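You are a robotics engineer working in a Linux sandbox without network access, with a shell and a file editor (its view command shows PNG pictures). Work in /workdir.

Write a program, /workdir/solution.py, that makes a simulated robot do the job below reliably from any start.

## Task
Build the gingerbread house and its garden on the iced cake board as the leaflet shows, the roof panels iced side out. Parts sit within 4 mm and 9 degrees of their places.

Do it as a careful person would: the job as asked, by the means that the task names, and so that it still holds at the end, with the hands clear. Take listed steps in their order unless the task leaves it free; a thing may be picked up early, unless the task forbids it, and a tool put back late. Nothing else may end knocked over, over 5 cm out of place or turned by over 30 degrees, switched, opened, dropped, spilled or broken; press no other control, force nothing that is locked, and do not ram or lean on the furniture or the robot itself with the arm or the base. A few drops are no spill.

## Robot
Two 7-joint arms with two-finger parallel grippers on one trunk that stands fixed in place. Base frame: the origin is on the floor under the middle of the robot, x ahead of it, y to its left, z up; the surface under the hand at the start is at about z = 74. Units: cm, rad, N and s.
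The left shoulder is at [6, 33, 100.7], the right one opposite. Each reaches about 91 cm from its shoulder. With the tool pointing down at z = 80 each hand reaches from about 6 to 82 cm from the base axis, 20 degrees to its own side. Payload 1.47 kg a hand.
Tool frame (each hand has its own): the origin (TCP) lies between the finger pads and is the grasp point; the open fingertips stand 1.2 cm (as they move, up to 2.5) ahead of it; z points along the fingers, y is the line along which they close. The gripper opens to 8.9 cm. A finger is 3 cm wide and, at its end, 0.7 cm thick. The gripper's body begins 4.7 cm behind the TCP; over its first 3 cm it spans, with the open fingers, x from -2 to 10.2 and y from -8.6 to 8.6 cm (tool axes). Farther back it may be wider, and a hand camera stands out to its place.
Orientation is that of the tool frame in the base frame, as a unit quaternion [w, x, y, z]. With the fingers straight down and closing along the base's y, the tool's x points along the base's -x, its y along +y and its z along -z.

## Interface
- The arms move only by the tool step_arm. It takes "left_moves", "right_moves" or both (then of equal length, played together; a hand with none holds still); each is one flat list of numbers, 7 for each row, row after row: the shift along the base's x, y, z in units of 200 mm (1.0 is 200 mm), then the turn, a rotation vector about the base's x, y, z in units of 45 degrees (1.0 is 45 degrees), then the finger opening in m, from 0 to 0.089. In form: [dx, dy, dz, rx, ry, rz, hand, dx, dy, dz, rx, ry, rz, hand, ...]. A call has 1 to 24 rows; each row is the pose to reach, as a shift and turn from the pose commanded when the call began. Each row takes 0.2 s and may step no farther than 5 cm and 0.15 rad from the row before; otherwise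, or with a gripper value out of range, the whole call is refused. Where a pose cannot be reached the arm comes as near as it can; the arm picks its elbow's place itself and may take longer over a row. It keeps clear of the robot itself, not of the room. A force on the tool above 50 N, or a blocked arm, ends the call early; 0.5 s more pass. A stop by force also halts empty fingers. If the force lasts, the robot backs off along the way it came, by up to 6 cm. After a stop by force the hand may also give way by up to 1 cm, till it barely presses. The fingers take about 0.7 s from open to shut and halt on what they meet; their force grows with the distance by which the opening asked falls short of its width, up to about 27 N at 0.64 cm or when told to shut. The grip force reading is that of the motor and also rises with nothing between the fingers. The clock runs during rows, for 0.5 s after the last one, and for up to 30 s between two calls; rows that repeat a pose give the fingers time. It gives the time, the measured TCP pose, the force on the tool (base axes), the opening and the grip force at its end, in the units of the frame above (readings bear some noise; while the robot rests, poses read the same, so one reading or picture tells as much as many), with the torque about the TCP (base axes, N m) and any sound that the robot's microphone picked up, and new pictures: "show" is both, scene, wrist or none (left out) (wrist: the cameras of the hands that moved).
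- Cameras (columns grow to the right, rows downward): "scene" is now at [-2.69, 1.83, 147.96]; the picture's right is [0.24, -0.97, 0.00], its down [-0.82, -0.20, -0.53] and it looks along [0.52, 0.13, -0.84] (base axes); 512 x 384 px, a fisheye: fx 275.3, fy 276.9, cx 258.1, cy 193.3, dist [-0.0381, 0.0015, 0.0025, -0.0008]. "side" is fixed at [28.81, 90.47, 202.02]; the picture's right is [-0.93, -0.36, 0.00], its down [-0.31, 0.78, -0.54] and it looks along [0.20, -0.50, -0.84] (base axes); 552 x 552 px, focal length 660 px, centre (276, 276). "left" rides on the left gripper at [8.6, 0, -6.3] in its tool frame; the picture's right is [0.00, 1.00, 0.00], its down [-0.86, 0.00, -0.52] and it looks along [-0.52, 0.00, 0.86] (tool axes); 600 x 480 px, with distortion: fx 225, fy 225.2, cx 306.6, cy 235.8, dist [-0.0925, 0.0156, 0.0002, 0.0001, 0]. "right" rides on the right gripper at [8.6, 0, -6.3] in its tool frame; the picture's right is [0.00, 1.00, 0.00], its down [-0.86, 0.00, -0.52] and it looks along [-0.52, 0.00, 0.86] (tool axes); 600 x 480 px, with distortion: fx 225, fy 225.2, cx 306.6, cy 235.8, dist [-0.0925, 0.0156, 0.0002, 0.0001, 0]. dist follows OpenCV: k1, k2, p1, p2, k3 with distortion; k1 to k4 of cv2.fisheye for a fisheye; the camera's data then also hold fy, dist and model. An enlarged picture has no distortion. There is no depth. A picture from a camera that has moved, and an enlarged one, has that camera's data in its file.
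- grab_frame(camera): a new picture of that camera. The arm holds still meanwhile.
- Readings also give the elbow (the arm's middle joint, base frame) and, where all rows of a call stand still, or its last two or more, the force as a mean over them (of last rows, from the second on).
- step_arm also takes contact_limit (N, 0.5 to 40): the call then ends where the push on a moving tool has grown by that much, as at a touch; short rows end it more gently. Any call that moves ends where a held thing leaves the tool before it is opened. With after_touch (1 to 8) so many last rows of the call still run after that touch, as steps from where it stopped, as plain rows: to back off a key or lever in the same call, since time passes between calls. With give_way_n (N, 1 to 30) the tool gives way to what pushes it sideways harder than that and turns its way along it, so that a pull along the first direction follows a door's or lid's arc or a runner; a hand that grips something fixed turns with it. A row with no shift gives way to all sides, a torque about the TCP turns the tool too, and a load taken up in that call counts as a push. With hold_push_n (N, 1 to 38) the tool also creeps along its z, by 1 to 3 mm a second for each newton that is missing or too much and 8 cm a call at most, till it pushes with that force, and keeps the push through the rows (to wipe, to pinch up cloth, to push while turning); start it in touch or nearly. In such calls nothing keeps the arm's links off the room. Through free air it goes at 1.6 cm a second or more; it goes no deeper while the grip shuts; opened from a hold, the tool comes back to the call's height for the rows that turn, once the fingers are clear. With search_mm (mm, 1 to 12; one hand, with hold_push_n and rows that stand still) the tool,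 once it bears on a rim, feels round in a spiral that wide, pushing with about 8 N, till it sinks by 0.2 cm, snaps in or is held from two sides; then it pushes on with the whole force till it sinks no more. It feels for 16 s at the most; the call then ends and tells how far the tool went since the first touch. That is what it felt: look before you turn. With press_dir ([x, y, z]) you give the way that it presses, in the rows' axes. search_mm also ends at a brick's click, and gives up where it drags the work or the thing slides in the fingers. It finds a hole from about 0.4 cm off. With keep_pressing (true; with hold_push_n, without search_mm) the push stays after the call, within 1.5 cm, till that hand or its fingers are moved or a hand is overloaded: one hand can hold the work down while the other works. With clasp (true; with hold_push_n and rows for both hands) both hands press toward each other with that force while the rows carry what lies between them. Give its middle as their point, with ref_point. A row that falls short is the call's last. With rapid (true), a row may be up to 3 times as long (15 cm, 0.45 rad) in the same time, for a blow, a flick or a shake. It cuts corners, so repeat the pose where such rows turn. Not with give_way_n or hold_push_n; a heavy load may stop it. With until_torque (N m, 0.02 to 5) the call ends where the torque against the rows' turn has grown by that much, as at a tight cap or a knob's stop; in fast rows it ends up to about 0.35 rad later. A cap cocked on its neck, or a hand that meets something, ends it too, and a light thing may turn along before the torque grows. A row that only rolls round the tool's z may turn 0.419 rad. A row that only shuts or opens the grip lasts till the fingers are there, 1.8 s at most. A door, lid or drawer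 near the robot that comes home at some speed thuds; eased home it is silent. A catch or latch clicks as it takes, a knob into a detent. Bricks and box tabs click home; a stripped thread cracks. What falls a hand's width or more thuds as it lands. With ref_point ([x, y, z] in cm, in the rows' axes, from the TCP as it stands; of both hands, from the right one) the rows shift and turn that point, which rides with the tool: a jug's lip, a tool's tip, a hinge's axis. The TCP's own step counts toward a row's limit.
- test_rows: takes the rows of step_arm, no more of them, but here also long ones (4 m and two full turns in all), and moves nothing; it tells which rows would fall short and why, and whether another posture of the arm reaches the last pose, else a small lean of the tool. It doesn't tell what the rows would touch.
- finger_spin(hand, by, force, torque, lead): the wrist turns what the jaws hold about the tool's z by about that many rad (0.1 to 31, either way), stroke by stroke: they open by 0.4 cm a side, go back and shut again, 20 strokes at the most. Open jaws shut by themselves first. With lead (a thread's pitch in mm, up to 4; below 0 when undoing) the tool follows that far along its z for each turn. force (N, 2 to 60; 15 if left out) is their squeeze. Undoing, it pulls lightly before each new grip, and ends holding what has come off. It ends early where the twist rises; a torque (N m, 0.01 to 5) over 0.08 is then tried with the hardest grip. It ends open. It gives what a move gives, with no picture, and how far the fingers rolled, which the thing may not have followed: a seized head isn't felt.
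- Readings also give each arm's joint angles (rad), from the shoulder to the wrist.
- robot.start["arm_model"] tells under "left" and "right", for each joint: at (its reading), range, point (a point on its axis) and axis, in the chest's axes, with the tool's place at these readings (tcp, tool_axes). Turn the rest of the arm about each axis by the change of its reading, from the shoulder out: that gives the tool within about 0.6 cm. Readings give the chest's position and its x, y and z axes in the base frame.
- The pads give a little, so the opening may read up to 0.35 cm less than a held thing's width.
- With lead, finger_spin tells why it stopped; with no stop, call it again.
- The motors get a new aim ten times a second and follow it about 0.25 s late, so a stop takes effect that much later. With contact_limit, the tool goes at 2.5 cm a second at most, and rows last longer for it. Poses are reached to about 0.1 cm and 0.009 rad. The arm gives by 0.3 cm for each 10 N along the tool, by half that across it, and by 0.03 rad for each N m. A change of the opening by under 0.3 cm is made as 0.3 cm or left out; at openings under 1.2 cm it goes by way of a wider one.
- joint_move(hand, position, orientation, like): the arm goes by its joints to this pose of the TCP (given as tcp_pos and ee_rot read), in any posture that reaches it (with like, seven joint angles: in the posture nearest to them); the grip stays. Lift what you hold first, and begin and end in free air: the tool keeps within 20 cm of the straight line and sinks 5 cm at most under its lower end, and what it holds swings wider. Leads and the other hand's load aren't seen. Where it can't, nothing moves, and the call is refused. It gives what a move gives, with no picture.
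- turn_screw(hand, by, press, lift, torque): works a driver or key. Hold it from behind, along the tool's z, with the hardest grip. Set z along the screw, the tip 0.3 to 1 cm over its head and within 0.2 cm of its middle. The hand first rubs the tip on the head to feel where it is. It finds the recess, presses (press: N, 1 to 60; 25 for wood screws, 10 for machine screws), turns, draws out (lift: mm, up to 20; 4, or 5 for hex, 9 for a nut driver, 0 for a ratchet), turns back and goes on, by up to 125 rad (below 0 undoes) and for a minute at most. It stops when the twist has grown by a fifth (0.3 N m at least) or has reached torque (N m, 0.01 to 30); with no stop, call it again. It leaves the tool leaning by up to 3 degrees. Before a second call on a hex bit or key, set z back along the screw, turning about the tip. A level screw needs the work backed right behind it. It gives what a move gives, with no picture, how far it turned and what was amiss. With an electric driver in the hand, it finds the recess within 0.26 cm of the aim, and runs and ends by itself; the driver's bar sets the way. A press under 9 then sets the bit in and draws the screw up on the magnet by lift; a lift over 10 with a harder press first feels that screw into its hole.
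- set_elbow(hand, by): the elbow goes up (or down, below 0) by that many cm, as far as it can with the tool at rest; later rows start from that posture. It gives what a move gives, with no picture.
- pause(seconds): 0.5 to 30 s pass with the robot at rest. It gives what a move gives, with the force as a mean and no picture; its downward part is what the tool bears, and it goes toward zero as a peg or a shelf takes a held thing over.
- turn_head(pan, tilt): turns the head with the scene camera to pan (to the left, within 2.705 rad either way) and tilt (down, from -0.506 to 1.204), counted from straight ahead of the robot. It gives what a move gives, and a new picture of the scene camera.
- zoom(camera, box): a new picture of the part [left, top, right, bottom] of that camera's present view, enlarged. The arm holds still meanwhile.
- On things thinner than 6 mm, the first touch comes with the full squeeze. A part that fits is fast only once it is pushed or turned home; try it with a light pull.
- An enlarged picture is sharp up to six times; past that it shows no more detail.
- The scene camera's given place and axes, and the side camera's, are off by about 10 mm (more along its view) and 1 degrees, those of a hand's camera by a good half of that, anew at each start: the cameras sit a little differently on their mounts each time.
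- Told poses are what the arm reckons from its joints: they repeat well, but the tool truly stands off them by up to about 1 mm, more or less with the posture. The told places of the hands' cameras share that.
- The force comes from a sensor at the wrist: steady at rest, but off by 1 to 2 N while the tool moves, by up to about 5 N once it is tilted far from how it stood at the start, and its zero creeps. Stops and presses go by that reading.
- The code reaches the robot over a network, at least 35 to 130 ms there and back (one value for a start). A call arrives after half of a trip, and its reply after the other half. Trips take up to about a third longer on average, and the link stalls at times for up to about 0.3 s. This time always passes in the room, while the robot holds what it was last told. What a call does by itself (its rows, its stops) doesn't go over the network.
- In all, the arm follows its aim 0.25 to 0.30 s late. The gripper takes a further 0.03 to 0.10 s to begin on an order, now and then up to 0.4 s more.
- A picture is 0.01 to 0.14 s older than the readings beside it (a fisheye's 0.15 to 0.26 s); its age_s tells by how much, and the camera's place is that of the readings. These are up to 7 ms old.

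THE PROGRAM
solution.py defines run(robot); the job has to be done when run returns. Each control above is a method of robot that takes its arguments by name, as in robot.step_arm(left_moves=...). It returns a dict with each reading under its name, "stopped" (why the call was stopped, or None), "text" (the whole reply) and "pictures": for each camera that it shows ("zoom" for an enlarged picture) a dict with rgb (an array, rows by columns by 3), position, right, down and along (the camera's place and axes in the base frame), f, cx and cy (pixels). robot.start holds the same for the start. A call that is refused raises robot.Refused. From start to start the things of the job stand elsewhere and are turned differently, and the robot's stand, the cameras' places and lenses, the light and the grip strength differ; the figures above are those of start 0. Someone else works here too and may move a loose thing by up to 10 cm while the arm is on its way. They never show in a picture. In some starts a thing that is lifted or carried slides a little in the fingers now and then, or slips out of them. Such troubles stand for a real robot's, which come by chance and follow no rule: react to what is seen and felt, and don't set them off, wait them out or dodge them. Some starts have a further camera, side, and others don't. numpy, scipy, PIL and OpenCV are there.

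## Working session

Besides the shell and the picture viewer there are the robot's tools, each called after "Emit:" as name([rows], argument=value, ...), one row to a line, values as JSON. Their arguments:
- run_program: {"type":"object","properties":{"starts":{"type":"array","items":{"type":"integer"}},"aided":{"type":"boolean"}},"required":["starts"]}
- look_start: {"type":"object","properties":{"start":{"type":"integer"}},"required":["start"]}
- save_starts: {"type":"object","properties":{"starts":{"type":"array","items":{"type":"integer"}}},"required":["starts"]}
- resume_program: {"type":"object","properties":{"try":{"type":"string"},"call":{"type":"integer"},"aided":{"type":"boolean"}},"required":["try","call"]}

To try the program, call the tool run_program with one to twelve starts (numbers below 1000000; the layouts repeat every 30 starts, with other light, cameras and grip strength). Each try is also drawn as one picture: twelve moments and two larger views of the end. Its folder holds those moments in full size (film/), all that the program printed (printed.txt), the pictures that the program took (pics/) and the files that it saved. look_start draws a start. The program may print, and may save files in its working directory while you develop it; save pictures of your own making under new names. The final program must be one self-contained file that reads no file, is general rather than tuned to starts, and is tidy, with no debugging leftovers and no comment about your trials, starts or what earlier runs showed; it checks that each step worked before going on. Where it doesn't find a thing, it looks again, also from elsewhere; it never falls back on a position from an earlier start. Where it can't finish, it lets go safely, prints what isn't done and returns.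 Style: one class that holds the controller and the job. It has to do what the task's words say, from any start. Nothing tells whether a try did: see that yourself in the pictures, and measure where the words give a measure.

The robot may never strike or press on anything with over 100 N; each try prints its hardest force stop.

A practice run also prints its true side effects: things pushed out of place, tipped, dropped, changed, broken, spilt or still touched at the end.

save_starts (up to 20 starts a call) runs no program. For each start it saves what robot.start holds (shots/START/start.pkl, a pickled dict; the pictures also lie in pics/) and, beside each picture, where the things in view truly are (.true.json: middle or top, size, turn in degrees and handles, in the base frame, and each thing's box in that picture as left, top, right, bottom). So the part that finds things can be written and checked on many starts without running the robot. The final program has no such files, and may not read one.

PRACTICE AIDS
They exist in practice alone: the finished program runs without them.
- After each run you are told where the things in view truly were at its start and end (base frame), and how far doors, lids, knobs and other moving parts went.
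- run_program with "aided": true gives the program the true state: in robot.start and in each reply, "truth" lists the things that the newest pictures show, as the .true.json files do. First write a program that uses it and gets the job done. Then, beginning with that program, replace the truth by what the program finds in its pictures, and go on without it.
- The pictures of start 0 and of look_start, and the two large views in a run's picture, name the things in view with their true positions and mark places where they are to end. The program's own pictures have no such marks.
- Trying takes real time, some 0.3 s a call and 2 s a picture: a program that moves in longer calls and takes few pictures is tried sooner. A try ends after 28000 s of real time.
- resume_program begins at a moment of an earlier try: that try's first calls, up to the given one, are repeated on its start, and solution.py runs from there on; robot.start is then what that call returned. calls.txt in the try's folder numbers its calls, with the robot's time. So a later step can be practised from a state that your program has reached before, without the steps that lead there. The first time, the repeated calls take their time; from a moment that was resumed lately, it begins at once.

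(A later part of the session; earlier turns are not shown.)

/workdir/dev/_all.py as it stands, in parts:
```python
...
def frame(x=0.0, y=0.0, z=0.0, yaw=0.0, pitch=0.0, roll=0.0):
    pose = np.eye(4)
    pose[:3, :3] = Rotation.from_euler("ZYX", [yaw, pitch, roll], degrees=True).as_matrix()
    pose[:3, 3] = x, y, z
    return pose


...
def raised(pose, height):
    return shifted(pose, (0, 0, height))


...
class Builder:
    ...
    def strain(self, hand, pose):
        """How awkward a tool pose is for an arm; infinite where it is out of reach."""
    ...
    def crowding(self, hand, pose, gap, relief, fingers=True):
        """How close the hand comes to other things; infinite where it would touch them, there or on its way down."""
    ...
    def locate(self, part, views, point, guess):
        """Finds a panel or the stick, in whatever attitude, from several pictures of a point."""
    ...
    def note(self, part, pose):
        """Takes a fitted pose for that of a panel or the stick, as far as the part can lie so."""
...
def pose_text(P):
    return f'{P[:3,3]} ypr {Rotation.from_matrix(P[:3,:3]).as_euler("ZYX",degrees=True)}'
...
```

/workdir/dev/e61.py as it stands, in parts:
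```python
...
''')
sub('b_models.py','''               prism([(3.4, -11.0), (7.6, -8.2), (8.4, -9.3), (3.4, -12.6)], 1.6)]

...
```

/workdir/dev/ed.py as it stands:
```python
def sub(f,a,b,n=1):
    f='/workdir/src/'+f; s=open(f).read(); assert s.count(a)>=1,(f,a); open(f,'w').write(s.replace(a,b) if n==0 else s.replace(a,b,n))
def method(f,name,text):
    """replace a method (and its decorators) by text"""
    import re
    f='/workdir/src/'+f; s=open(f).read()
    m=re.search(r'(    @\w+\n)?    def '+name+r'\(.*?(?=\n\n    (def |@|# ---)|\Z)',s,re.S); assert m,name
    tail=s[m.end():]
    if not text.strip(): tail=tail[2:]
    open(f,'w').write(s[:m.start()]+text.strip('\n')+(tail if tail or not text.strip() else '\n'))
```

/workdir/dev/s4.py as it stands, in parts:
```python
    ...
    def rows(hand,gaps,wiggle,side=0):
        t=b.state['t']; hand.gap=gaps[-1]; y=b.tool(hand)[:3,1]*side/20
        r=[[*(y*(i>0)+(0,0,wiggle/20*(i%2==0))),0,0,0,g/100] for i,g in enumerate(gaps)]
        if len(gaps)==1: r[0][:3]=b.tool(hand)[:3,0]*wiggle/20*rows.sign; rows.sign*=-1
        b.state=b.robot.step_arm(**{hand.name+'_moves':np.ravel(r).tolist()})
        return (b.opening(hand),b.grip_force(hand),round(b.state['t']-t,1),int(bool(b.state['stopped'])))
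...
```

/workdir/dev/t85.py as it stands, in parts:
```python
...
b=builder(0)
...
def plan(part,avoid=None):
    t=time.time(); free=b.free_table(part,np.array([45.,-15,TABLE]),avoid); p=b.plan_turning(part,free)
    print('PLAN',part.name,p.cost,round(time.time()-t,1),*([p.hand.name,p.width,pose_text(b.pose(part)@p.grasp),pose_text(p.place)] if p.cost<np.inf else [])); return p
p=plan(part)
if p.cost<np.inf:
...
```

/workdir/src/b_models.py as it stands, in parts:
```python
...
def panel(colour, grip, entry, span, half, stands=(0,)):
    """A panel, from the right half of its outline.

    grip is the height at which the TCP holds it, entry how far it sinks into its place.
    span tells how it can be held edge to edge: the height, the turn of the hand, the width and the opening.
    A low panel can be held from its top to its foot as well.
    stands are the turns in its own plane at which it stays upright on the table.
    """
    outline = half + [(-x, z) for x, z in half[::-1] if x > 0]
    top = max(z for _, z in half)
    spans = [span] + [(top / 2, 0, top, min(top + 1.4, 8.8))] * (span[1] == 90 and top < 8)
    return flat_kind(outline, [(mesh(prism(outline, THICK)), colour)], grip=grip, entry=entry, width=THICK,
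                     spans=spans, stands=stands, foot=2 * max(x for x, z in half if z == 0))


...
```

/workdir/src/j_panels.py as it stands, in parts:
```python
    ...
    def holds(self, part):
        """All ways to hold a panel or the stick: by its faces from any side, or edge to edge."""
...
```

```bash
cd /workdir/dev; python - <<'E'
from ed import *
sub('b_models.py','''    spans = [span] + [(top / 2, 0, top, min(top + 1.4, 8.8))] * (span[1] == 90 and top < 8)
''','''    spans = [span]
    if span[1] == 90 and top < 8:
        spans.append((top / 2, 0, top, min(top + 1.4, 8.8)))
''')
E
(timeout 200 python t85.py 0 > /tmp/a0.txt 2>&1 &  timeout 200 python t85.py 1 > /tmp/a1.txt 2>&1; wait); cat /tmp/a0.txt /tmp/a1.txt; diff -ru src_bak9 ../src
```

```text
   candidate board [233 420 359 389] 0.82
   candidate board [233 420 359 389] 0.98
   candidate board [233 420 359 389] 0.91
   candidate house rack [  0 221 295 444] 0.83
   candidate garden rack [343 309  14 135] 0.74
   candidate garden rack [343 309  14 135] 0.77
   candidate garden rack [218] 0.83
True [ 58.99 -30.    74.  ] ypr [-98.63   0.     0.  ]
   located 1.27 0.44 [ 77.62 -17.14  73.72] ypr [ 14.95   0.08 -93.18]
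   located 1.21 0.08 [ 77.58 -11.51  74.  ] ypr [163.31   1.52 -94.02]
   located 1.16 0.13 [ 74.27 -12.54  73.97] ypr [-127.51   -0.92  -94.06]
Traceback (most recent call last):
  File "/workdir/dev/t85.py", line 26, in <module>
    print(b.locate(part,cs,pt,None), pose_text(b.pose(part)))
                                     ~~~~~~~~~^^^^^^^^^^^^^^
  File "/workdir/dev/_all.py", line 2196, in pose_text
    return f'{P[:3,3]} ypr {Rotation.from_matrix(P[:3,:3]).as_euler("ZYX",degrees=True)}'
              ~^^^^^^
TypeError: 'NoneType' object is not subscriptable
   candidate board [437 396 551 329] 0.94
   candidate board [437 396 551 329] 0.98
   candidate house rack [  0 102 520 325] 0.73
   candidate garden rack [312 333  36 236] 0.81
   candidate garden rack [312 333  36 236] 0.84
   candidate garden rack [230] 0.86
True [ 58.99 -26.5   74.  ] ypr [-84.75   0.     0.  ]
0.3316412859560068
0.7601476014760148
0.7274220032840722
   located 1.87 0.47 [ 63.35 -24.09  76.49] ypr [ 114.68  -19.53 -103.05]
   located 1.74 0.14 [ 58.59 -27.5   74.64] ypr [-34.22  14.06 -77.46]
   located 1.73 0.12 [ 57.35 -24.37  76.06] ypr [-104.12   22.01  -98.62]
True [ 63.35 -24.09  76.97] ypr [ 114.68  -19.53 -103.05]
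PLAN tree top inf 2.0
PLAN man 0.0 1.0 right 0.7 [ 59.53 -21.43  80.6 ] ypr [ 95.25   0.   180.  ] [44. -9. 74.] ypr [-60.   0.   0.]
True
PLAN tree top inf 2.2
PLAN man 0.0 0.7 right 0.7 [ 60.44 -31.39  80.6 ] ypr [ 95.25   0.   180.  ] [ 38. -13.  74.] ypr [150.   0.   0.]
True
PLAN tree top inf 1.7
PLAN fence 0.0 0.9 right 0.7 [ 54.01 -21.44  78.9 ] ypr [ 95.25   0.   180.  ] [ 54. -51.  74.] ypr [-165.    0.    0.]
True
PLAN tree top inf 2.1
PLAN fence 0.0 1.1 right 0.7 [ 55.01 -32.39  78.9 ] ypr [ 95.25   0.   180.  ] [52. -9. 74.] ypr [-135.    0.    0.]
True
PLAN tree top inf 2.0
diff -ru src_bak9/b_models.py ../src/b_models.py
--- src_bak9/b_models.py	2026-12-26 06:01:37.882918343 +0000
+++ ../src/b_models.py	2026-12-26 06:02:22.047801911 +0000
@@ -46,11 +46,16 @@
 
     grip is the height at which the TCP holds it, entry how far it sinks into its place.
     span tells how it can be held edge to edge: the height, the turn of the hand, the width and the opening.
+    A low panel can be held from its top to its foot as well.
     stands are the turns in its own plane at which it stays upright on the table.
     """
     outline = half + [(-x, z) for x, z in half[::-1] if x > 0]
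+    top = max(z for _, z in half)
+    spans = [span]
+    if span[1] == 90 and top < 8:
+        spans.append((top / 2, 0, top, min(top + 1.4, 8.8)))
     return flat_kind(outline, [(mesh(prism(outline, THICK)), colour)], grip=grip, entry=entry, width=THICK,
-                     spans=[span], stands=stands, foot=2 * max(x for x, z in half if z == 0))
+                     spans=spans, stands=stands, foot=2 * max(x for x, z in half if z == 0))
 
 
 def candy_stick():
diff -ru src_bak9/j_panels.py ../src/j_panels.py
--- src_bak9/j_panels.py	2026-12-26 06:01:37.884327754 +0000
+++ ../src/j_panels.py	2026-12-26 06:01:37.947116489 +0000
@@ -22,12 +22,18 @@
             rim = apply(inv(aimed), part.bodies[0][0].verts)[:, 2].min()
             grasp = aimed @ frame(z=rim + overlap - 2.5)
             holds.append(Record(cost=3.7 - overlap, grasp=grasp, gap=3.0, width=part.width))
-        steep_gable = part.name == "gable" and abs(self.pose(part)[2, 1]) < 0.6     # fingers would catch in its slots
-        for (height, across, width, gap), face, turn, lean in itertools.product(
-                [] if steep_gable else part.spans, (0, 180), (0, 180), (-55, -45, -30, 30, 45, 55)):
-            corner = frame(z=height, yaw=face, roll=90) @ hand_pose(0, 0, 0.08 - THICK / 2, across + turn, lean)
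-            grasp = corner @ frame(x=-1.5 * np.sign(lean), z=-fingertip(width))
-            holds.append(Record(cost=1.5, grasp=grasp, gap=gap, width=width))
+        if part.name == "gable":    # it is held in its slots, where the fingers get caught unless it lies flat
+            slants = (30, 45, 55) if abs(self.pose(part)[2, 1]) > 0.6 else ()
+        else:
+            slants = (0, 9, 18, 30, 45, 55)
+        for span, face, turn, slant, sign in itertools.product(part.spans, (0, 180), (0, 180), slants, (-1, 1)):
+            height, across, width, gap = span
+            bite = {0: 1.5, 9: 1.5, 18: 0.9}.get(slant, 0)    # from the finger's low corner to where it bears
+            if bite or span is part.spans[0]:
+                depth = 0.08 - THICK / 2 + bite * np.sin(np.radians(slant))
+                touch = frame(z=height, yaw=face, roll=90) @ hand_pose(0, 0, depth, across + turn, sign * slant)
+                grasp = touch @ frame(x=(bite - 1.5) * sign, z=-fingertip(width))
+                holds.append(Record(cost=1.5, grasp=grasp, gap=gap, width=width))
         return holds
 
     @staticmethod
diff -ru src_bak9/l_handle.py ../src/l_handle.py
--- src_bak9/l_handle.py	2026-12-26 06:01:37.884780445 +0000
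+++ ../src/l_handle.py	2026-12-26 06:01:37.949686351 +0000
@@ -66,7 +66,7 @@
         self.lift(hand, 3.5, rest=2)
 
     def ferry(self, part, avoid=None):
-        """Brings a loose part to a free and handy spot of the table, and stands it up there if it can."""
+        """Brings a part to a free and handy spot of the table, and stands it up there if it can."""
         handy = np.array([45.0, self.middle(part)[1] / 2 if part.soft else 15 * part.rack.hand.side, TABLE])
         free = self.free_table(part, handy, avoid)
         plan = self.plan_gumdrop(part, free.points, 0.25, (0, 15, 30)) if part.soft else self.plan_turning(part, free)
@@ -83,8 +83,24 @@
         self.feel(hand, raised(goal, -0.05 if part.soft else -0.2), 3, 0.15)
         log("   set down", self.tool(hand)[2, 3] - goal[2, 3], self.compare(part))
         self.attach(part, None, plan.rest)
+        part.loose = True
         self.let_go(hand, plan.gap)
 
+    def make_room(self, part):
+        """Ferries away the nearest unbuilt part that may keep the hands from another. Tells whether there was one."""
+        def room(other):
+            return norm((self.middle(other) - middle)[:2]) - (part.size + other.size) / 2
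+
+        middle = self.middle(part)
+        others = [other for other in self.parts if not (other is part or other.done or other.local is None)]
+        for other in sorted((other for other in others if room(other) < 4), key=room):
+            with contextlib.suppress(OutOfReach):
+                if other.loose:
+                    self.find(other)
+                self.ferry(other, norm((plan_points() - middle)[..., :2], axis=-1) < part.size / 2 + 6)
+                return True
+        return False
+
     def straighten(self, part):
         """Tips a leaning panel upright on its foot, with a hand that does not lean along. Tells whether it set to."""
         leaning = self.pose(part)
@@ -290,7 +306,7 @@
 
         Gives the plan for it, or nothing if the part turns out to sit in its place.
         """
-        for attempt in range(4):
+        for attempt in range(7):
             if part.loose:
                 self.find(part)
                 if self.seated(part):
@@ -305,8 +321,12 @@
                 return plan
             if not part.loose or attempt and self.pose(part)[2, 2] > 0.98:
                 break
-            if not self.straighten(part):
-                self.ferry(part)
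+            try:
+                if not self.straighten(part):
+                    self.ferry(part)
+            except OutOfReach:
+                if not self.make_room(part):
+                    raise
         raise OutOfReach(f"no way to bring the {part.name} to its place")
 
     def install(self, part):
```

View /tmp/o10.png

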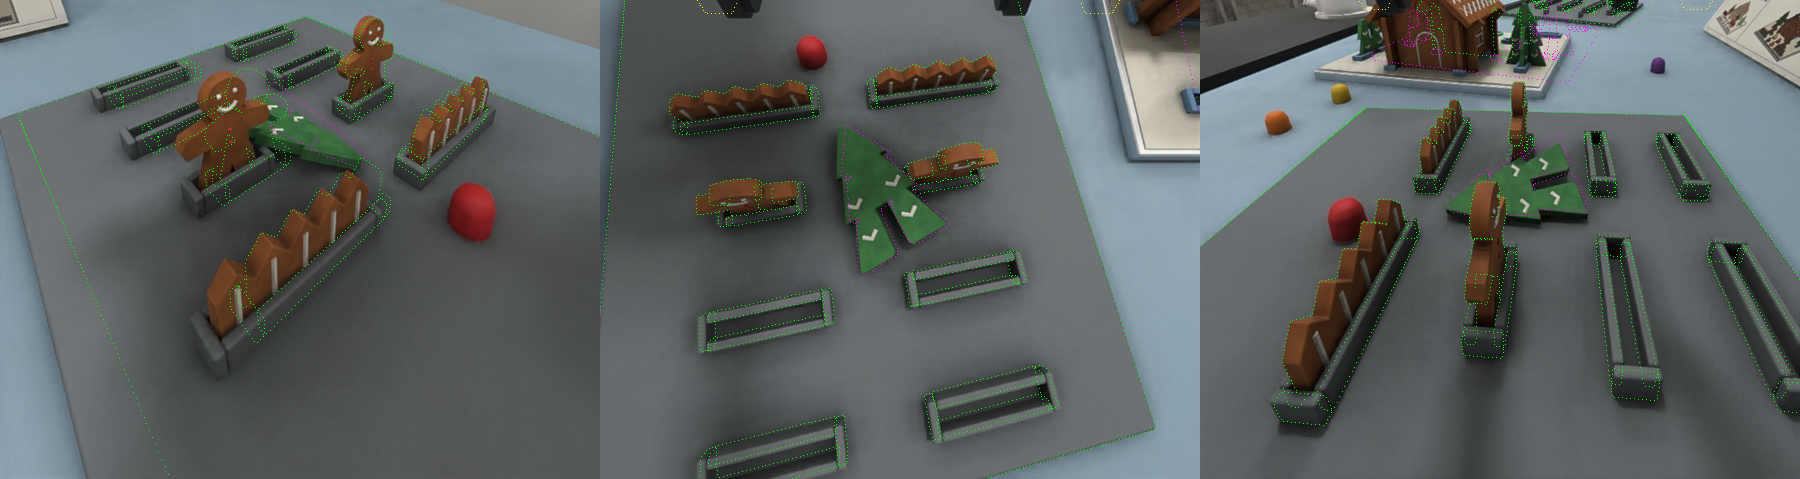

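```bash
cd /workdir; cat src/j_panels.py; grep -n "def locate" -A48 src/*.py | cut -d- -f3- | head -80; grep -n "tree" src/*.py; tail -12 runs/053_start66/printed.txt 2>/dev/null || ls runs | tail -3
```

```text
    # ------------------------------------------------------------ choosing how to hold a part

    @staticmethod
    def grasps(part):
        """The tool's poses, in a part's frame, with which the part can go into its place; each with its cost."""
        if part.soft:
            lean = 30 if part.place[1, 3] > -6 else 0     # away from the house, if that is close
            return [(0, hand_pose(0, 0, WAIST, turn, lean) @ frame(z=-2.3)) for turn in (75, 90, 105)]
        if part.name == "candy stick":
            return [(abs(x) / 2 + 5 * up, hand_pose(x, 0, part.grip + up, turn))
                    for turn in (0, 180) for x in (0, -2, 2, -4, 4) for up in (0, 0.15)]
        leans = (0,) if part.name == "roof panel" else (0, -12, 12, -24, 24)
        return [((lean / 12) ** 2, hand_pose(0, 0, part.grip, turn, lean)) for turn in (0, 180) for lean in leans]

    def holds(self, part):
        """All ways to hold a panel or the stick: by its faces from any side, or edge to edge."""
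        holds = [Record(cost=cost, grasp=grasp, gap=3.0, width=part.width) for cost, grasp in self.grasps(part)]
        middle = part.cloud.mean(0)
        for turn, lean, overlap in itertools.product((0, 180), range(0, 360, 15), (3.2, 2.0)):
            aimed = hand_pose(*middle, turn, lean)
            rim = apply(inv(aimed), part.bodies[0][0].verts)[:, 2].min()
            grasp = aimed @ frame(z=rim + overlap - 2.5)
            holds.append(Record(cost=3.7 - overlap, grasp=grasp, gap=3.0, width=part.width))
        if part.name == "gable":    # it is held in its slots, where the fingers get caught unless it lies flat
            slants = (30, 45, 55) if abs(self.pose(part)[2, 1]) > 0.6 else ()
        else:
            slants = (0, 9, 18, 30, 45, 55)
        for span, face, turn, slant, sign in itertools.product(part.spans, (0, 180), (0, 180), slants, (-1, 1)):
            height, across, width, gap = span
            bite = {0: 1.5, 9: 1.5, 18: 0.9}.get(slant, 0)    # from the finger's low corner to where it bears
            if bite or span is part.spans[0]:
                depth = 0.08 - THICK / 2 + bite * np.sin(np.radians(slant))
                touch = frame(z=height, yaw=face, roll=90) @ hand_pose(0, 0, depth, across + turn, sign * slant)
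                grasp = touch @ frame(x=(bite - 1.5) * sign, z=-fingertip(width))
                holds.append(Record(cost=1.5, grasp=grasp, gap=gap, width=width))
        return holds

    @staticmethod
    def places(part):
        """Where on the board a part is let go. A roof panel stands steeper then, to leave the finger room."""
        if part.name == "roof panel":
            return [part.place @ frame(y=THICK / 2, z=0.13, roll=11) @ frame(y=-THICK / 2)]
        return [raised(part.place, 0.55 * (part.name == "candy stick")) @ frame(yaw=yaw)
                for yaw in range(0, 360, 15 if part.soft else 180)]

    def choose_place(self, hand, part, grasp, relief):
        """The cost of putting a part down with a grasp, and which way round that is done best."""
        options = []
        for place in self.places(part):
            pose = self.board.local @ place @ grasp
            cost = self.strain(hand, pose) + self.strain(hand, raised(pose, part.entry + 1))
            if cost < np.inf and part.soft:
                cost += self.crowding(hand, raised(pose, 0.3), 2.6, relief)
            elif cost < np.inf:
                cost += self.crowding(hand, pose, 2.0, relief, part.name not in ON_RIDGE)
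            options.append((cost, place))
        return min(options, key=lambda option: option[0])

    def plan_placing(self, part):
        """The best way to take a part as it stands and bring it straight to its place."""
        if part.soft:
            return self.plan_gumdrop(part, (self.board.local @ part.place)[None, :3, 3], part.entry + 0.05, (0,))
        hand, relief, best = part.rack.hand, self.relief(part), Record(cost=np.inf)
        for cost, grasp in self.grasps(part):
            pose = self.pose(part) @ grasp
            cost += self.strain(hand, pose) + self.strain(hand, raised(pose, 6))
            cost += self.crowding(hand, pose, 3.0, relief)
            if cost < best.cost and pose[2, 2] < -0.6:
                onward, place = self.choose_place(hand, part, grasp, relief)
                twists = self.wrist(hand, np.array([self.tool(hand), pose, self.board.local @ place @ grasp])).twist
                cost += onward + np.abs(np.diff(twists)).sum() / 400
                if cost < best.cost:
                    best = Record(cost=cost, hand=hand, grasp=grasp, gap=3.0, width=part.width,
                                  place=self.board.local @ place)
        return best

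    def free_table(self, part, near, avoid=None):
        """How much room there is at each point of the plan, and some roomy points near a given one."""
        bare = self.table & (self.relief(part).exact < TABLE + 0.2) & (True if avoid is None else ~avoid)
        room = cv2.distanceTransform(np.uint8(bare), cv2.DIST_L2, 3) * CELL
        points, space = plan_points(8).reshape(-1, 3), room[::8, ::8].ravel()
        costs = norm((points - near)[:, :2], axis=1) + 3 * np.maximum(part.size / 2 + 2 - space, 0)
        order = np.argsort(costs)
        return Record(room=room, points=points[order[space[order] > 4.5][:360:7]])

    @staticmethod
    def laid_out(part, attitude, free):
        """A panel or the stick in an attitude on each of the free points, in all turns that leave room round it."""
        places = shifted(TURNS @ attitude, free.points[:, None]).reshape(-1, 4, 4)
        points = part.cloud @ places[:, :3, :3].mT + places[:, None, :3, 3]
        return places[sample(free.room, on_plan(points), cv2.INTER_NEAREST).min(1) > 2.5]

    def free_hands(self, point):
        """The hands that hold nothing, the one that is handier for a point first."""
        hands = [hand for hand in self.hands if self.load(hand) is None]
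        return sorted(hands, key=lambda hand: norm(point - hand.shoulder) - 12 * (hand is self.busy))

    def easiest(self, hand, poses, gap, relief, extra=0):
        """The cost of the best of many tool poses, and that pose."""
        poses = poses.reshape(-1, 4, 4)
        costs = self.strain(hand, poses) + self.strain(hand, raised(poses, 6)) + extra
        best, choice = np.inf, None
        for index in np.argsort(costs)[:48]:
            if costs[index] < best:
                cost = costs[index] + self.crowding(hand, raised(poses[index], 0.1), gap, relief)
                if cost < best:
                    best, choice = cost, poses[index]
        return best, choice

    def plan_gumdrop(self, gumdrop, points, rim, tilts):
        """The best way to take a gumdrop and stand it on one of some points.

        The fingertips stay over a rim there; they come in at a slant, and so get close by the eaves.
        Let go at one of the tilts, it rocks back upright. Without tilts it is only moved, and put down as it lay.
        """
        pose, relief = self.pose(gumdrop), self.relief(gumdrop)
        roof = [part for part in self.parts if part.done and part.name in ON_RIDGE]
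        under_eaves = Record(**vars(relief) | {"for_tips": self.relief(gumdrop, *roof).tight})
        waist = apply(pose, (0, 0, WAIST))
        up = pose[:3, 2] if tilts else np.array([0.0, 0.0, 1.0])
        turns, squared = (frame(yaw=heading(way)) @ TURNS for way in (pose[:3, 2], self.board.local[:3, 0]))
        facings = [turns] if up[2] > 0.98 else [turns[:1], turns[12:13]]
        corners, best = self.extent(gumdrop), Record(cost=np.inf)
        for facing, lean, tilt, offset in itertools.product(
                facings, range(-60, 49, 6), tilts or [0], (0, -0.55, 0.55, -1.1, 1.1)):
            axis = (facing[0] @ hand_pose(0, 0, 0, 0, lean))[:3, :3].T @ up
            upright = lean if len(facing) > 1 else np.degrees(np.arctan2(-axis[0], -axis[2]))
            onward = upright - np.sign(upright) * tilt
            height = WAIST * np.cos(np.radians(tilt)) + 0.9 * np.sin(np.radians(tilt)) + 0.16 * (not tilts)
            leans = np.radians([lean, onward])
            floor = self.floor_at(waist) + 0.1 + gumdrop.entry * (gumdrop.on is self.board)
            rooms = np.array([waist[2] - floor, height - rim])
            depth = np.min((rooms - 1.5 * np.abs(np.sin(leans)) + offset * np.sin(leans)) / np.cos(leans))
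            cost = np.sum(leans ** 2) * 2 + (tilt / 20) ** 2 + offset ** 2 / 3 + (max(0.5 - depth, 0) / 0.2) ** 2
            if abs(onward) > 62 or depth < 0.1 or cost > best.cost:
                continue
            pad = frame(-offset, 0, depth - 2.5)
            takes = shifted(facing @ hand_pose(0, 0, 0, 0, lean) @ pad, waist)
            askew = 0 if tilts else 20 * (np.ptp(corners @ takes[:, :3, 1].T, axis=0) - gumdrop.width)
            for hand in self.free_hands(waist):
                there, take = self.easiest(hand, takes, 3.0, relief, askew)
                if cost + there < best.cost:
                    goals = shifted(squared @ hand_pose(0, 0, height, 0, onward) @ pad, points[:, None])
                    back, goal = self.easiest(hand, goals, 2.6, under_eaves)
                    total = cost + there + back + 0.3 * (hand is not self.busy)
                    if total < best.cost:
                        place = goal @ inv(take) @ pose
                        best = Record(cost=total, hand=hand, grasp=inv(pose) @ take, gap=3.0,
                                      width=gumdrop.width if tilts else np.ptp(corners @ take[:3, 1]) - 0.04,
                                      place=place, onward=back, rest=level(place, TABLE) if tilts else place)
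        return best

    def access(self, places, hands, relief, holds):
        """For each of many places of a part, the cost of getting at it there with one of some holds."""
        ways = list(itertools.product(hands, holds))
        if not ways or not len(places):
            return np.inf
        strains = np.array([self.strain(hand, places @ hold.grasp) for hand, hold in ways])
        costs = np.full(len(places), np.inf)
        for index in np.argsort(strains.min(0))[:300]:
            way = strains[:, index].argmin()
            hand, hold = ways[way]
            pose = raised(places[index] @ hold.grasp, 0.1)
            costs[index] = strains[way, index] + self.crowding(hand, pose, hold.gap, relief)
        return costs

    def plan_turning(self, part, free):
        """The best way to bring a panel or the stick onto the free table: upright, on its side or flat.

        It is put down so that a hand gets at it for the next step.
        """
        def downward(attitude, hold):
            return -attitude[2, :3] @ hold.grasp[:3, 2]

        def suits(attitude, hold):
            return (downward(attitude, hold) > 0.55
                    and apply(attitude @ hold.grasp, hand_skin(hold.gap)[0])[:, 2].min() > -0.05)

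        def resting(attitude):
            corners = apply(attitude, part.bodies[0][0].verts)
            return shifted(attitude, -np.r_[corners.mean(0)[:2], corners[:, 2].min()])

        pose, relief, holds, best = self.pose(part), self.relief(part), self.holds(part), Record(cost=np.inf)
        attitudes = [(int(pitch % 180 > 0), resting(frame(pitch=pitch))) for pitch in part.stands]
        attitudes += [(2, resting(frame(roll=roll))) for roll in (-90, 90) if part.spans]
        for rank, attitude in attitudes:
            if best.cost < 30 * rank:
                break
            places = self.laid_out(part, attitude, free)
            suited = [hold for hold in holds if suits(attitude, hold)]
            if rank:
                aims = [aim for better, aim in attitudes if better < rank]
                onward = [hold for hold in suited if any(suits(aim, hold) for aim in aims)]
            else:
                onward = [hold for hold in suited if downward(attitude, hold) > 0.99]
            extra = self.access(places, self.hands if rank else [part.rack.hand], relief, onward)
            for hold, hand in itertools.product(suited, self.free_hands(pose[:3, 3])):
                steep = np.array([downward(pose, hold), downward(attitude, hold)])
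                cost = 30 * rank + hold.cost + 4 * np.sum((1 - steep) ** 2) + 0.3 * (hand is not self.busy)
                if steep[0] > 0.55 and cost < best.cost:
                    cost += self.easiest(hand, pose @ hold.grasp, hold.gap, relief)[0]
                    if cost < best.cost:
                        back, goal = self.easiest(hand, places @ hold.grasp, hold.gap, relief, extra)
                        if cost + back < best.cost:
                            place = goal @ inv(hold.grasp)
                            best = Record(cost=cost + back, hand=hand, grasp=hold.grasp, gap=hold.gap, width=hold.width,
                                          place=place, rest=place)
        return best
src/k_loose.py:74:    def locate(self, part, views, point, guess):
        """Finds a panel or the stick, in whatever attitude, from several pictures of a point."""
        clues = self.clues(part, views)
        if len(clues) < 2:
            return False
        middle = frame(*part.cloud.mean(0))
        spread = self.chance.normal(0, (2, 2, 3, 90, 90, 90), (1500, 6))
        poses = shifted(nudge(spread), point + (0, 0, 2)) @ inv(middle)
        poses = self.climb(part, clues, poses[np.argsort(-self.agreement(part, clues, poses))[:20]])
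        poses = self.climb(part, clues, np.array([poses[0] @ middle @ frame(pitch=pitch) @ inv(middle)
                                                  for pitch in range(0, 360, 20)]))
        starts = []
        for pose in poses:
            if len(starts) < 3 and all(angle_between(pose[:3, 2], other[:3, 2]) > 30 for other in starts):
                starts.append(pose)
        results = []
        for start in starts + [guess] * (guess is not None):
            part.local = start
            support = self.fit(part, views, (0.6, 0.6, 0.6, 8, 8, 8), 0.6)
            merit = self.agreement(part, clues, part.local[None])[0]
            log("   located", round(merit, 2), round(support, 2), pose_text(part.local))
            results.append((merit + support / 2, part.local))
        merit, pose = max(results, key=lambda result: result[0])
        part.local = None
        return merit > 1.7 and self.note(part, pose)

    def examine_panel(self, hand, part, point, guess):
        """Tries the poses in which a panel or the stick is likely to be, and then all others."""
        views = self.circle(hand, point + (0, 0, 2), 3 + 0.7 * part.size, 12 + part.size, (10, 25, 40, 55), 3)
        middle, place = part.cloud.mean(0), self.board.local @ part.place
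        askew = [place @ frame(roll=roll) for roll in (-16, 16) if part.entry == RAIL]
        for pose in (guess, place, part.rack.local @ part.home, *askew):
            if views and pose is not None and norm((apply(pose, middle) - point)[:2]) < 3:
                part.local = pose
                support = self.fit(part, views, (0.4, 0.4, 0.2, 3, 3, 3), 0.5)
                log("   expected", round(support, 2), round(self.coverage(part, views), 2))
                if support > (0.4 if part.name == "candy stick" else 0.6) and self.coverage(part, views) > 0.5:
                    return self.note(part, part.local)
        part.local = None
        return self.locate(part, views, point, guess)

    def note(self, part, pose):
        """Takes a fitted pose for that of a panel or the stick, as far as the part can lie so."""
        middle = frame(*part.cloud.mean(0))
        if part.name == "candy stick":
            pose = frame(*pose[:3, 3], heading(pose[:3, 0]), -np.degrees(np.arcsin(pose[2, 0])))
        elif part.name == "roof panel" and pose[2, 2] < 0:
            pose = pose @ middle @ frame(pitch=180) @ inv(middle)
        corners = apply(pose, part.bodies[0][0].verts)
src/b_models.py:85:    "tree foot": panel("green", 4.6, RAIL, (2.6, 90, 4.0, 6.2),
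src/b_models.py:87:    "tree top": panel("green", 7.8, 5.0, (2.6, 90, 4.0, 6.2),
src/b_models.py:98:CARRIES = {"wall": "gable", "gable": "roof panel", "roof panel": "candy stick", "tree foot": "tree top"}
src/b_models.py:120:    *[("tree foot", "garden rack", on_rack(5 * s, 6.5), on_board(11 * s, 4.5, 90)) for s in (-1, 1)],
src/b_models.py:121:    *[("tree top", "garden rack", on_rack(5 * s, 12), on_board(11 * s, 4.5)) for s in (-1, 1)],
src/b_models.py:133:    broken = {"wall": [(5.5, 0)], "tree foot": [(1.9, -1.7), (1.9, 1.7)]}
src/b_models.py:136:        if kind in ("wall", "tree foot", "fence", "man"):
Setback: no way to take the tree top.
Setback: no way to take the tree top.
Setback: no way to take the tree top.
Setback: no way to take the tree top.
Setback: no way to take the tree top.
Setback: no way to take the tree top.
Setback: no way to take the tree top.
Setback: no way to take the tree top.
Setback: no way to take the tree top.
Setback: no way to take the tree top.
Gave up: no way to take the tree top.
Not done: tree top, tree top, yellow gumdrop, red gumdrop, purple gumdrop, orange gumdrop, fence, fence, man, man.
```

```bash
cd /workdir/dev; grep -n "def crowding" -A32 ../src/*.py | cut -d- -f3-; grep -n "def relief" -A32 ../src/*.py | cut -d- -f3-; grep -n "def strain" -A22 ../src/*.py | cut -d- -f3-; sed -n 70,95p ../src/b_models.py; grep -i "tree" ../runs/053_start66/*.txt | grep -v Setback | cut -c1-250| tail
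cat > t86.py <<'E'
s=open('t85.py').read().split("p=plan(part)")[0].replace("print(b.locate(part,cs,pt,None), pose_text(b.pose(part)))","ok=b.locate(part,cs,pt,None)\nif not ok: b.note(part,frame(77.62,-17.14,73.72,14.95,0,-90))")
exec(s)
plan(part)
def costs():
    pose,relief=b.pose(part),b.relief(part); rows=[]
    for i,h in enumerate(b.holds(part)):
        P=pose@h.grasp
        if -P[2,2]>0.55:
            rows.append((i,h.width,round(-P[2,2],2),[round(float(b.strain(x,P[None])[0]),1) for x in b.hands],[round(float(b.crowding(x,raised(P,.1),h.gap,relief)),1) for x in b.hands]))
    for r in rows: print(r)
costs()
if k==10:
    for p in b.parts:
        if p.name in('man','fence'): p.local=None
    print('cleared'); costs(); plan(part)
E
(timeout 200 python t86.py 0 > /tmp/a0.txt 2>&1 &  timeout 200 python t86.py 1 > /tmp/a1.txt 2>&1; wait); grep -v candid /tmp/a0.txt | cut -c1-120; grep -v candid /tmp/a1.txt | cut -c1-120
```

```text
../src/e_move.py:56:    def crowding(self, hand, pose, gap, relief, fingers=True):
        """How close the hand comes to other things; infinite where it would touch them, there or on its way down."""
        tips, body = (apply(pose, points) for points in hand_skin(gap))
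        if (self.headroom(relief.tight, body) < 0.3 or self.headroom(relief.wide, self.arm_points(hand, pose)) < 0.5
                or fingers and self.headroom(relief.for_tips, tips) < 0.05):
            return np.inf
        for above in self.shaft(hand, pose, 16):
            drift = (above - pose)[:3, 3] * (1, 1, 0)
            points = apply(shifted(above, 0.7 * unit(drift)), np.vstack(hand_skin(gap)))
            if drift.any() and self.headroom(relief.tight, points) < 1.5:
                return np.inf
        return (2 * np.clip(1.5 - self.headroom(relief.wide, body), 0, 1.5)
                + fingers * np.clip(-self.headroom(relief.wide, tips), 0, 1))

    # ------------------------------------------------------------ moving

    def play(self, hand, start, poses, **options):
        """Sends tool poses as rows, counted from start. Tells whether something stopped them."""
        for first in range(0, len(poses), 24):
            rows = [[*(pose[:3, 3] - start[:3, 3]) / 20, *six_of(pose @ inv(start))[3:] / 45, hand.gap / 100]
                    for pose in poses[first:first + 24]]
            self.state = self.robot.step_arm(**{f"{hand.name}_moves": np.ravel(rows).tolist()}, **options)
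            self.check_load(hand)
            if self.state["stopped"]:
                return True
            start = poses[first:first + 24][-1]
        return False

    def check_load(self, hand):
        """Makes sure that a held part is still between the fingers."""
        part = self.load(hand)
        if part is None:
            return
../src/d_head.py:100:    def relief(self, *without):
        """Heights over the plan: as they are, widened a little, and widened for free travel."""
        near, _ = render(PLAN, [(shape, FROM_ABOVE @ self.pose(thing)) for thing in self.known()
                                if not self.held(thing) and not any(thing is other for other in without)
                                for shape, _ in thing.bodies])
        heights = np.float32(np.maximum(FROM_ABOVE[2, 3] - 1 / np.maximum(near, 1e-9), TABLE))
        if self.barred is not None:
            heights[self.barred] = TABLE + 34
        wide = cv2.dilate(heights, disc(1.75 / CELL))
        for part in self.parts:
            if part.local is None and part.near is not None and not part.soft:
                around = norm((plan_points() - part.near)[..., :2], axis=-1) < part.size / 2 + 3
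                wide[around] = np.maximum(wide[around], part.near[2] + 0.7 * part.size)
        tight = cv2.dilate(heights, disc(1))
        return Record(exact=heights, tight=tight, for_tips=tight, wide=wide)

    @staticmethod
    def headroom(heights, points):
        return np.min(points[:, 2] - sample(heights, on_plan(points), cv2.INTER_NEAREST))

    def carrier_at(self, point):
        """The plate under a point, if any."""
        for plate in self.plates:
            half = plate.bodies[0][0].verts.max(0)
            if np.all(np.abs(apply(inv(plate.local), point)[:2]) < half[:2]):
                return plate
        return None

    def floor_at(self, point):
        plate = self.carrier_at(point)
        return TABLE + (0 if plate is None else plate.bodies[0][0].verts[:, 2].max())

../src/e_move.py:23:    def strain(self, hand, pose):
        """How awkward a tool pose is for an arm; infinite where it is out of reach."""
        wrist = self.wrist(hand, pose)
        trunk = hand.shoulder[:2] * [(1, 0), (1, -1)]
        room = norm(wrist.flange[..., None, :2] - trunk, axis=-1).min(-1)
        excess = [(wrist.stretch - 59) / 2.5, (27 - wrist.apart) / 5, (abs(wrist.twist) - 115) / 20,
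                  (wrist.pitch - 205) / 20, (15 + wrist.skew / 2 - wrist.bend) / 15, (wrist.skew - 35) / 15,
                  (29 - room) / 4]
        reached = ((wrist.stretch < 64) & (wrist.apart > 17) & (abs(wrist.twist) < 162) & (wrist.pitch < 235)
                   & (wrist.bend > -25) & (wrist.skew < 10 + 1.6 * np.maximum(wrist.bend, 0)) & (room > 22))
        return np.where(reached, np.sum(np.maximum(excess, 0) ** 2, axis=0), np.inf)

    def arm_points(self, hand, pose):
        """Points under the wrist and the forearm. A skewed wrist is less well known, and gets more room."""
        wrist = self.wrist(hand, pose)
        back = 9 * unit(hand.shoulder + (0, 0, 14) - wrist.centre)
        centres = [wrist.flange + 5 * pose[:3, 2], wrist.flange, (wrist.flange + wrist.centre) / 2,
                   wrist.centre, wrist.centre + back, wrist.centre + 2 * back]
        spread = grid(*[np.linspace(-0.7, 0.7, 5)] * 2)
        shell = np.column_stack([spread, -np.sqrt(1 - np.sum(spread ** 2, axis=1))])
        return (np.array(centres)[:, None] + (6.3 + wrist.skew / 15) * shell).reshape(-1, 3)

    def within_reach(self, hand, pose):
    shape = mesh(lathe([(0.895, 0.0), (0.84, 1.15), (0.65, 1.62), (0.3, 1.8)], n=24))
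    return Record(bodies=[(shape, colour)], area=2.7, size=2.4, soft=True, entry=0.27, width=1.75)


WAIST = 0.7     # the height on a gumdrop at which it is held
HEAD = [(1.03 * np.cos(a), 5.15 + 1.03 * np.sin(a)) for a in np.radians([-30, -5, 20, 45, 75])]
KINDS = {
    "wall": panel("brown", 5.7, RAIL, (3.2, 0, 6.4, 7.8),
                  [(5, 0), (5, 6.4), (4.22, 6.4), (4.02, 6.2), (4.02, 3.18), (3.18, 3.18), (3.18, 6.2), (2.98, 6.4)],
                  stands=(0, 90, -90)),
    "gable": panel("brown", 10.6, 6.4, (2.0, 90, 8.16, 8.32),
                   [(3.88, 0), (4.08, 0.2), (4.08, 3.22), (4.92, 3.22), (4.92, 0.2), (5.12, 0),
                    (6, 0), (6, 4.6), (7.2, 5.85), (6.65, 6.4), (6, 5.8), (0, 11.8)]),
    "roof panel": panel("brown", 8.3, 2.8, (4.2, 0, 8.4, 8.9), [(5.75, 0), (5.75, 8.4)], stands=(0, 180, 90, -90)),
    "candy stick": candy_stick(),
    "tree foot": panel("green", 4.6, RAIL, (2.6, 90, 4.0, 6.2),
                       [(2.6, 0), (1.6, 2.6), (2, 2.6), (1.05, 4.95), (0.62, 4.95), (0.42, 4.75), (0.42, 2.4)]),
    "tree top": panel("green", 7.8, 5.0, (2.6, 90, 4.0, 6.2),
                      [(0.42, 2.5), (0.42, 0.2), (0.62, 0), (2.6, 0), (1.6, 2.6), (2, 2.6), (1.15, 5), (1.5, 5),
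                       (0.12, 7.55)]),
    "fence": panel("brown", 3.9, RAIL, (2.05, 90, 7.0, 8.2),
                   [(3.5, 0), (3.5, 2.5), (2.8, 3.3), (2.1, 2.5), (1.4, 3.3), (0.7, 2.5), (0, 3.3)]),
    "man": panel("brown", 5.6, RAIL, (3.4, 90, 4.6, 6.0),
                 [(0, 1.55), (0.35, 0), (1.7, 0), (1.0, 2.95), (2.08, 2.9), (2.3, 3.4), (2.08, 3.95), (1.0, 4.27),
                  (0.55, 4.3)] + HEAD),
    **{f"{colour} gumdrop": gumdrop_kind(colour) for colour in ("yellow", "red", "purple", "orange")},
../runs/053_start66/printed.txt:Gave up: no way to take the tree top.
../runs/053_start66/printed.txt:Not done: tree top, tree top, yellow gumdrop, red gumdrop, purple gumdrop, orange gumdrop, fence, fence, man, man.
True [ 58.99 -30.    74.  ] ypr [-98.63   0.     0.  ]
   located 1.27 0.44 [ 77.62 -17.14  73.72] ypr [ 14.95   0.08 -93.18]
   located 1.21 0.08 [ 77.58 -11.51  74.  ] ypr [163.31   1.52 -94.02]
   located 1.16 0.13 [ 74.27 -12.54  73.97] ypr [-127.51   -0.92  -94.06]
PLAN tree top 62.58910552868618 2.4 right 7.55 [ 76.69 -13.48  76.03] ypr [ 14.95 -18.   180.  ] [ 57.27 -55.73  74.35] 
(106, 4.0, np.float64(1.0), [inf, inf], [inf, 0.0])
(107, 4.0, np.float64(1.0), [inf, inf], [inf, 0.0])
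(108, 4.0, np.float64(0.99), [inf, inf], [inf, 0.0])
(109, 4.0, np.float64(0.99), [inf, inf], [inf, 0.0])
(110, 4.0, np.float64(0.95), [inf, inf], [0.0, 0.0])
(111, 4.0, np.float64(0.95), [inf, inf], [inf, 0.0])
(112, 4.0, np.float64(0.87), [inf, inf], [0.0, 0.0])
(113, 4.0, np.float64(0.87), [inf, inf], [inf, 0.0])
(114, 4.0, np.float64(0.71), [inf, inf], [0.0, 0.0])
(115, 4.0, np.float64(0.71), [inf, inf], [inf, inf])
(116, 4.0, np.float64(0.57), [inf, inf], [0.0, inf])
(117, 4.0, np.float64(0.57), [inf, inf], [inf, inf])
(118, 4.0, np.float64(1.0), [inf, inf], [inf, 0.0])
(119, 4.0, np.float64(1.0), [inf, inf], [inf, 0.0])
(120, 4.0, np.float64(0.99), [inf, inf], [inf, 0.0])
(121, 4.0, np.float64(0.99), [inf, inf], [inf, 0.0])
(122, 4.0, np.float64(0.95), [inf, inf], [inf, 0.0])
(123, 4.0, np.float64(0.95), [inf, inf], [0.0, 0.0])
(124, 4.0, np.float64(0.87), [inf, inf], [inf, 0.0])
(125, 4.0, np.float64(0.87), [inf, inf], [0.0, 0.0])
(126, 4.0, np.float64(0.71), [inf, inf], [inf, 0.0])
(127, 4.0, np.float64(0.71), [inf, inf], [1.3, 1.3])
(128, 4.0, np.float64(0.57), [inf, inf], [inf, 0.0])
(129, 4.0, np.float64(0.57), [inf, inf], [inf, inf])
(154, 7.55, np.float64(1.0), [inf, inf], [inf, 0.5])
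(155, 7.55, np.float64(1.0), [inf, inf], [inf, 0.5])
(156, 7.55, np.float64(0.99), [inf, inf], [inf, inf])
(157, 7.55, np.float64(0.99), [inf, inf], [0.5, 0.5])
(158, 7.55, np.float64(0.95), [inf, inf], [inf, inf])
(159, 7.55, np.float64(0.95), [inf, inf], [0.5, 0.5])
(160, 7.55, np.float64(1.0), [inf, inf], [inf, 0.5])
(161, 7.55, np.float64(1.0), [inf, inf], [inf, 0.5])
(162, 7.55, np.float64(0.99), [inf, 1.1], [0.5, 0.5])
(163, 7.55, np.float64(0.99), [inf, inf], [inf, inf])
(164, 7.55, np.float64(0.95), [inf, 0.0], [0.5, 0.5])
(165, 7.55, np.float64(0.95), [inf, inf], [inf, inf])
True [ 58.99 -26.5   74.  ] ypr [-84.75   0.     0.  ]
0.3316412859560068
0.7601476014760148
0.7274220032840722
   located 1.87 0.47 [ 63.35 -24.09  76.49] ypr [ 114.68  -19.53 -103.05]
   located 1.74 0.14 [ 58.59 -27.5   74.64] ypr [-34.22  14.06 -77.46]
   located 1.73 0.12 [ 57.35 -24.37  76.06] ypr [-104.12   22.01  -98.62]
PLAN tree top inf 3.2
(106, 4.0, np.float64(0.92), [inf, 0.0], [inf, inf])
(107, 4.0, np.float64(0.92), [inf, 0.0], [inf, inf])
(108, 4.0, np.float64(0.87), [inf, 0.4], [inf, inf])
(109, 4.0, np.float64(0.94), [inf, 0.0], [inf, inf])
(110, 4.0, np.float64(0.81), [inf, inf], [inf, inf])
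(111, 4.0, np.float64(0.94), [inf, 0.0], [inf, inf])
(112, 4.0, np.float64(0.69), [inf, inf], [inf, inf])
(113, 4.0, np.float64(0.9), [inf, 0.0], [inf, inf])
(115, 4.0, np.float64(0.8), [inf, inf], [inf, inf])
(117, 4.0, np.float64(0.7), [inf, inf], [inf, inf])
(118, 4.0, np.float64(0.92), [inf, 4.1], [inf, inf])
(119, 4.0, np.float64(0.92), [inf, 4.1], [inf, inf])
(120, 4.0, np.float64(0.94), [inf, 3.8], [inf, inf])
(121, 4.0, np.float64(0.87), [inf, 4.9], [inf, inf])
(122, 4.0, np.float64(0.94), [inf, 3.6], [inf, inf])
(123, 4.0, np.float64(0.81), [inf, inf], [inf, inf])
(124, 4.0, np.float64(0.9), [inf, 3.5], [inf, inf])
(125, 4.0, np.float64(0.69), [inf, inf], [inf, inf])
(126, 4.0, np.float64(0.8), [inf, inf], [inf, inf])
(128, 4.0, np.float64(0.7), [inf, inf], [inf, inf])
(154, 7.55, np.float64(0.92), [inf, 0.0], [inf, inf])
(155, 7.55, np.float64(0.92), [inf, 0.0], [inf, inf])
(156, 7.55, np.float64(0.96), [inf, 0.0], [inf, inf])
(157, 7.55, np.float64(0.85), [inf, 0.0], [inf, inf])
(158, 7.55, np.float64(0.98), [inf, 0.0], [inf, inf])
(159, 7.55, np.float64(0.77), [inf, 0.0], [inf, inf])
(160, 7.55, np.float64(0.92), [inf, 0.0], [inf, inf])
(161, 7.55, np.float64(0.92), [inf, 0.0], [inf, inf])
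(162, 7.55, np.float64(0.85), [inf, 0.1], [inf, inf])
(163, 7.55, np.float64(0.96), [inf, 0.0], [inf, inf])
(164, 7.55, np.float64(0.77), [inf, 0.4], [inf, inf])
(165, 7.55, np.float64(0.98), [inf, 0.0], [inf, inf])
cleared
(106, 4.0, np.float64(0.92), [inf, 0.0], [inf, inf])
(107, 4.0, np.float64(0.92), [inf, 0.0], [inf, inf])
(108, 4.0, np.float64(0.87), [inf, 0.4], [inf, inf])
(109, 4.0, np.float64(0.94), [inf, 0.0], [inf, inf])
(110, 4.0, np.float64(0.81), [inf, inf], [inf, inf])
(111, 4.0, np.float64(0.94), [inf, 0.0], [inf, inf])
(112, 4.0, np.float64(0.69), [inf, inf], [inf, 0.8])
(113, 4.0, np.float64(0.9), [inf, 0.0], [inf, inf])
(115, 4.0, np.float64(0.8), [inf, inf], [0.4, 0.4])
(117, 4.0, np.float64(0.7), [inf, inf], [1.5, 1.5])
(118, 4.0, np.float64(0.92), [inf, 4.1], [inf, inf])
(119, 4.0, np.float64(0.92), [inf, 4.1], [inf, inf])
(120, 4.0, np.float64(0.94), [inf, 3.8], [inf, inf])
(121, 4.0, np.float64(0.87), [inf, 4.9], [inf, inf])
(122, 4.0, np.float64(0.94), [inf, 3.6], [inf, inf])
(123, 4.0, np.float64(0.81), [inf, inf], [inf, inf])
(124, 4.0, np.float64(0.9), [inf, 3.5], [inf, inf])
(125, 4.0, np.float64(0.69), [inf, inf], [inf, 0.8])
(126, 4.0, np.float64(0.8), [inf, inf], [0.4, 0.4])
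(128, 4.0, np.float64(0.7), [inf, inf], [0.4, 0.4])
(154, 7.55, np.float64(0.92), [inf, 0.0], [inf, inf])
(155, 7.55, np.float64(0.92), [inf, 0.0], [inf, inf])
(156, 7.55, np.float64(0.96), [inf, 0.0], [inf, inf])
(157, 7.55, np.float64(0.85), [inf, 0.0], [inf, inf])
(158, 7.55, np.float64(0.98), [inf, 0.0], [inf, inf])
(159, 7.55, np.float64(0.77), [inf, 0.0], [inf, inf])
(160, 7.55, np.float64(0.92), [inf, 0.0], [inf, inf])
(161, 7.55, np.float64(0.92), [inf, 0.0], [inf, inf])
(162, 7.55, np.float64(0.85), [inf, 0.1], [inf, inf])
(163, 7.55, np.float64(0.96), [inf, 0.0], [inf, inf])
(164, 7.55, np.float64(0.77), [inf, 0.4], [inf, inf])
(165, 7.55, np.float64(0.98), [inf, 0.0], [inf, inf])
PLAN tree top inf 2.3
```

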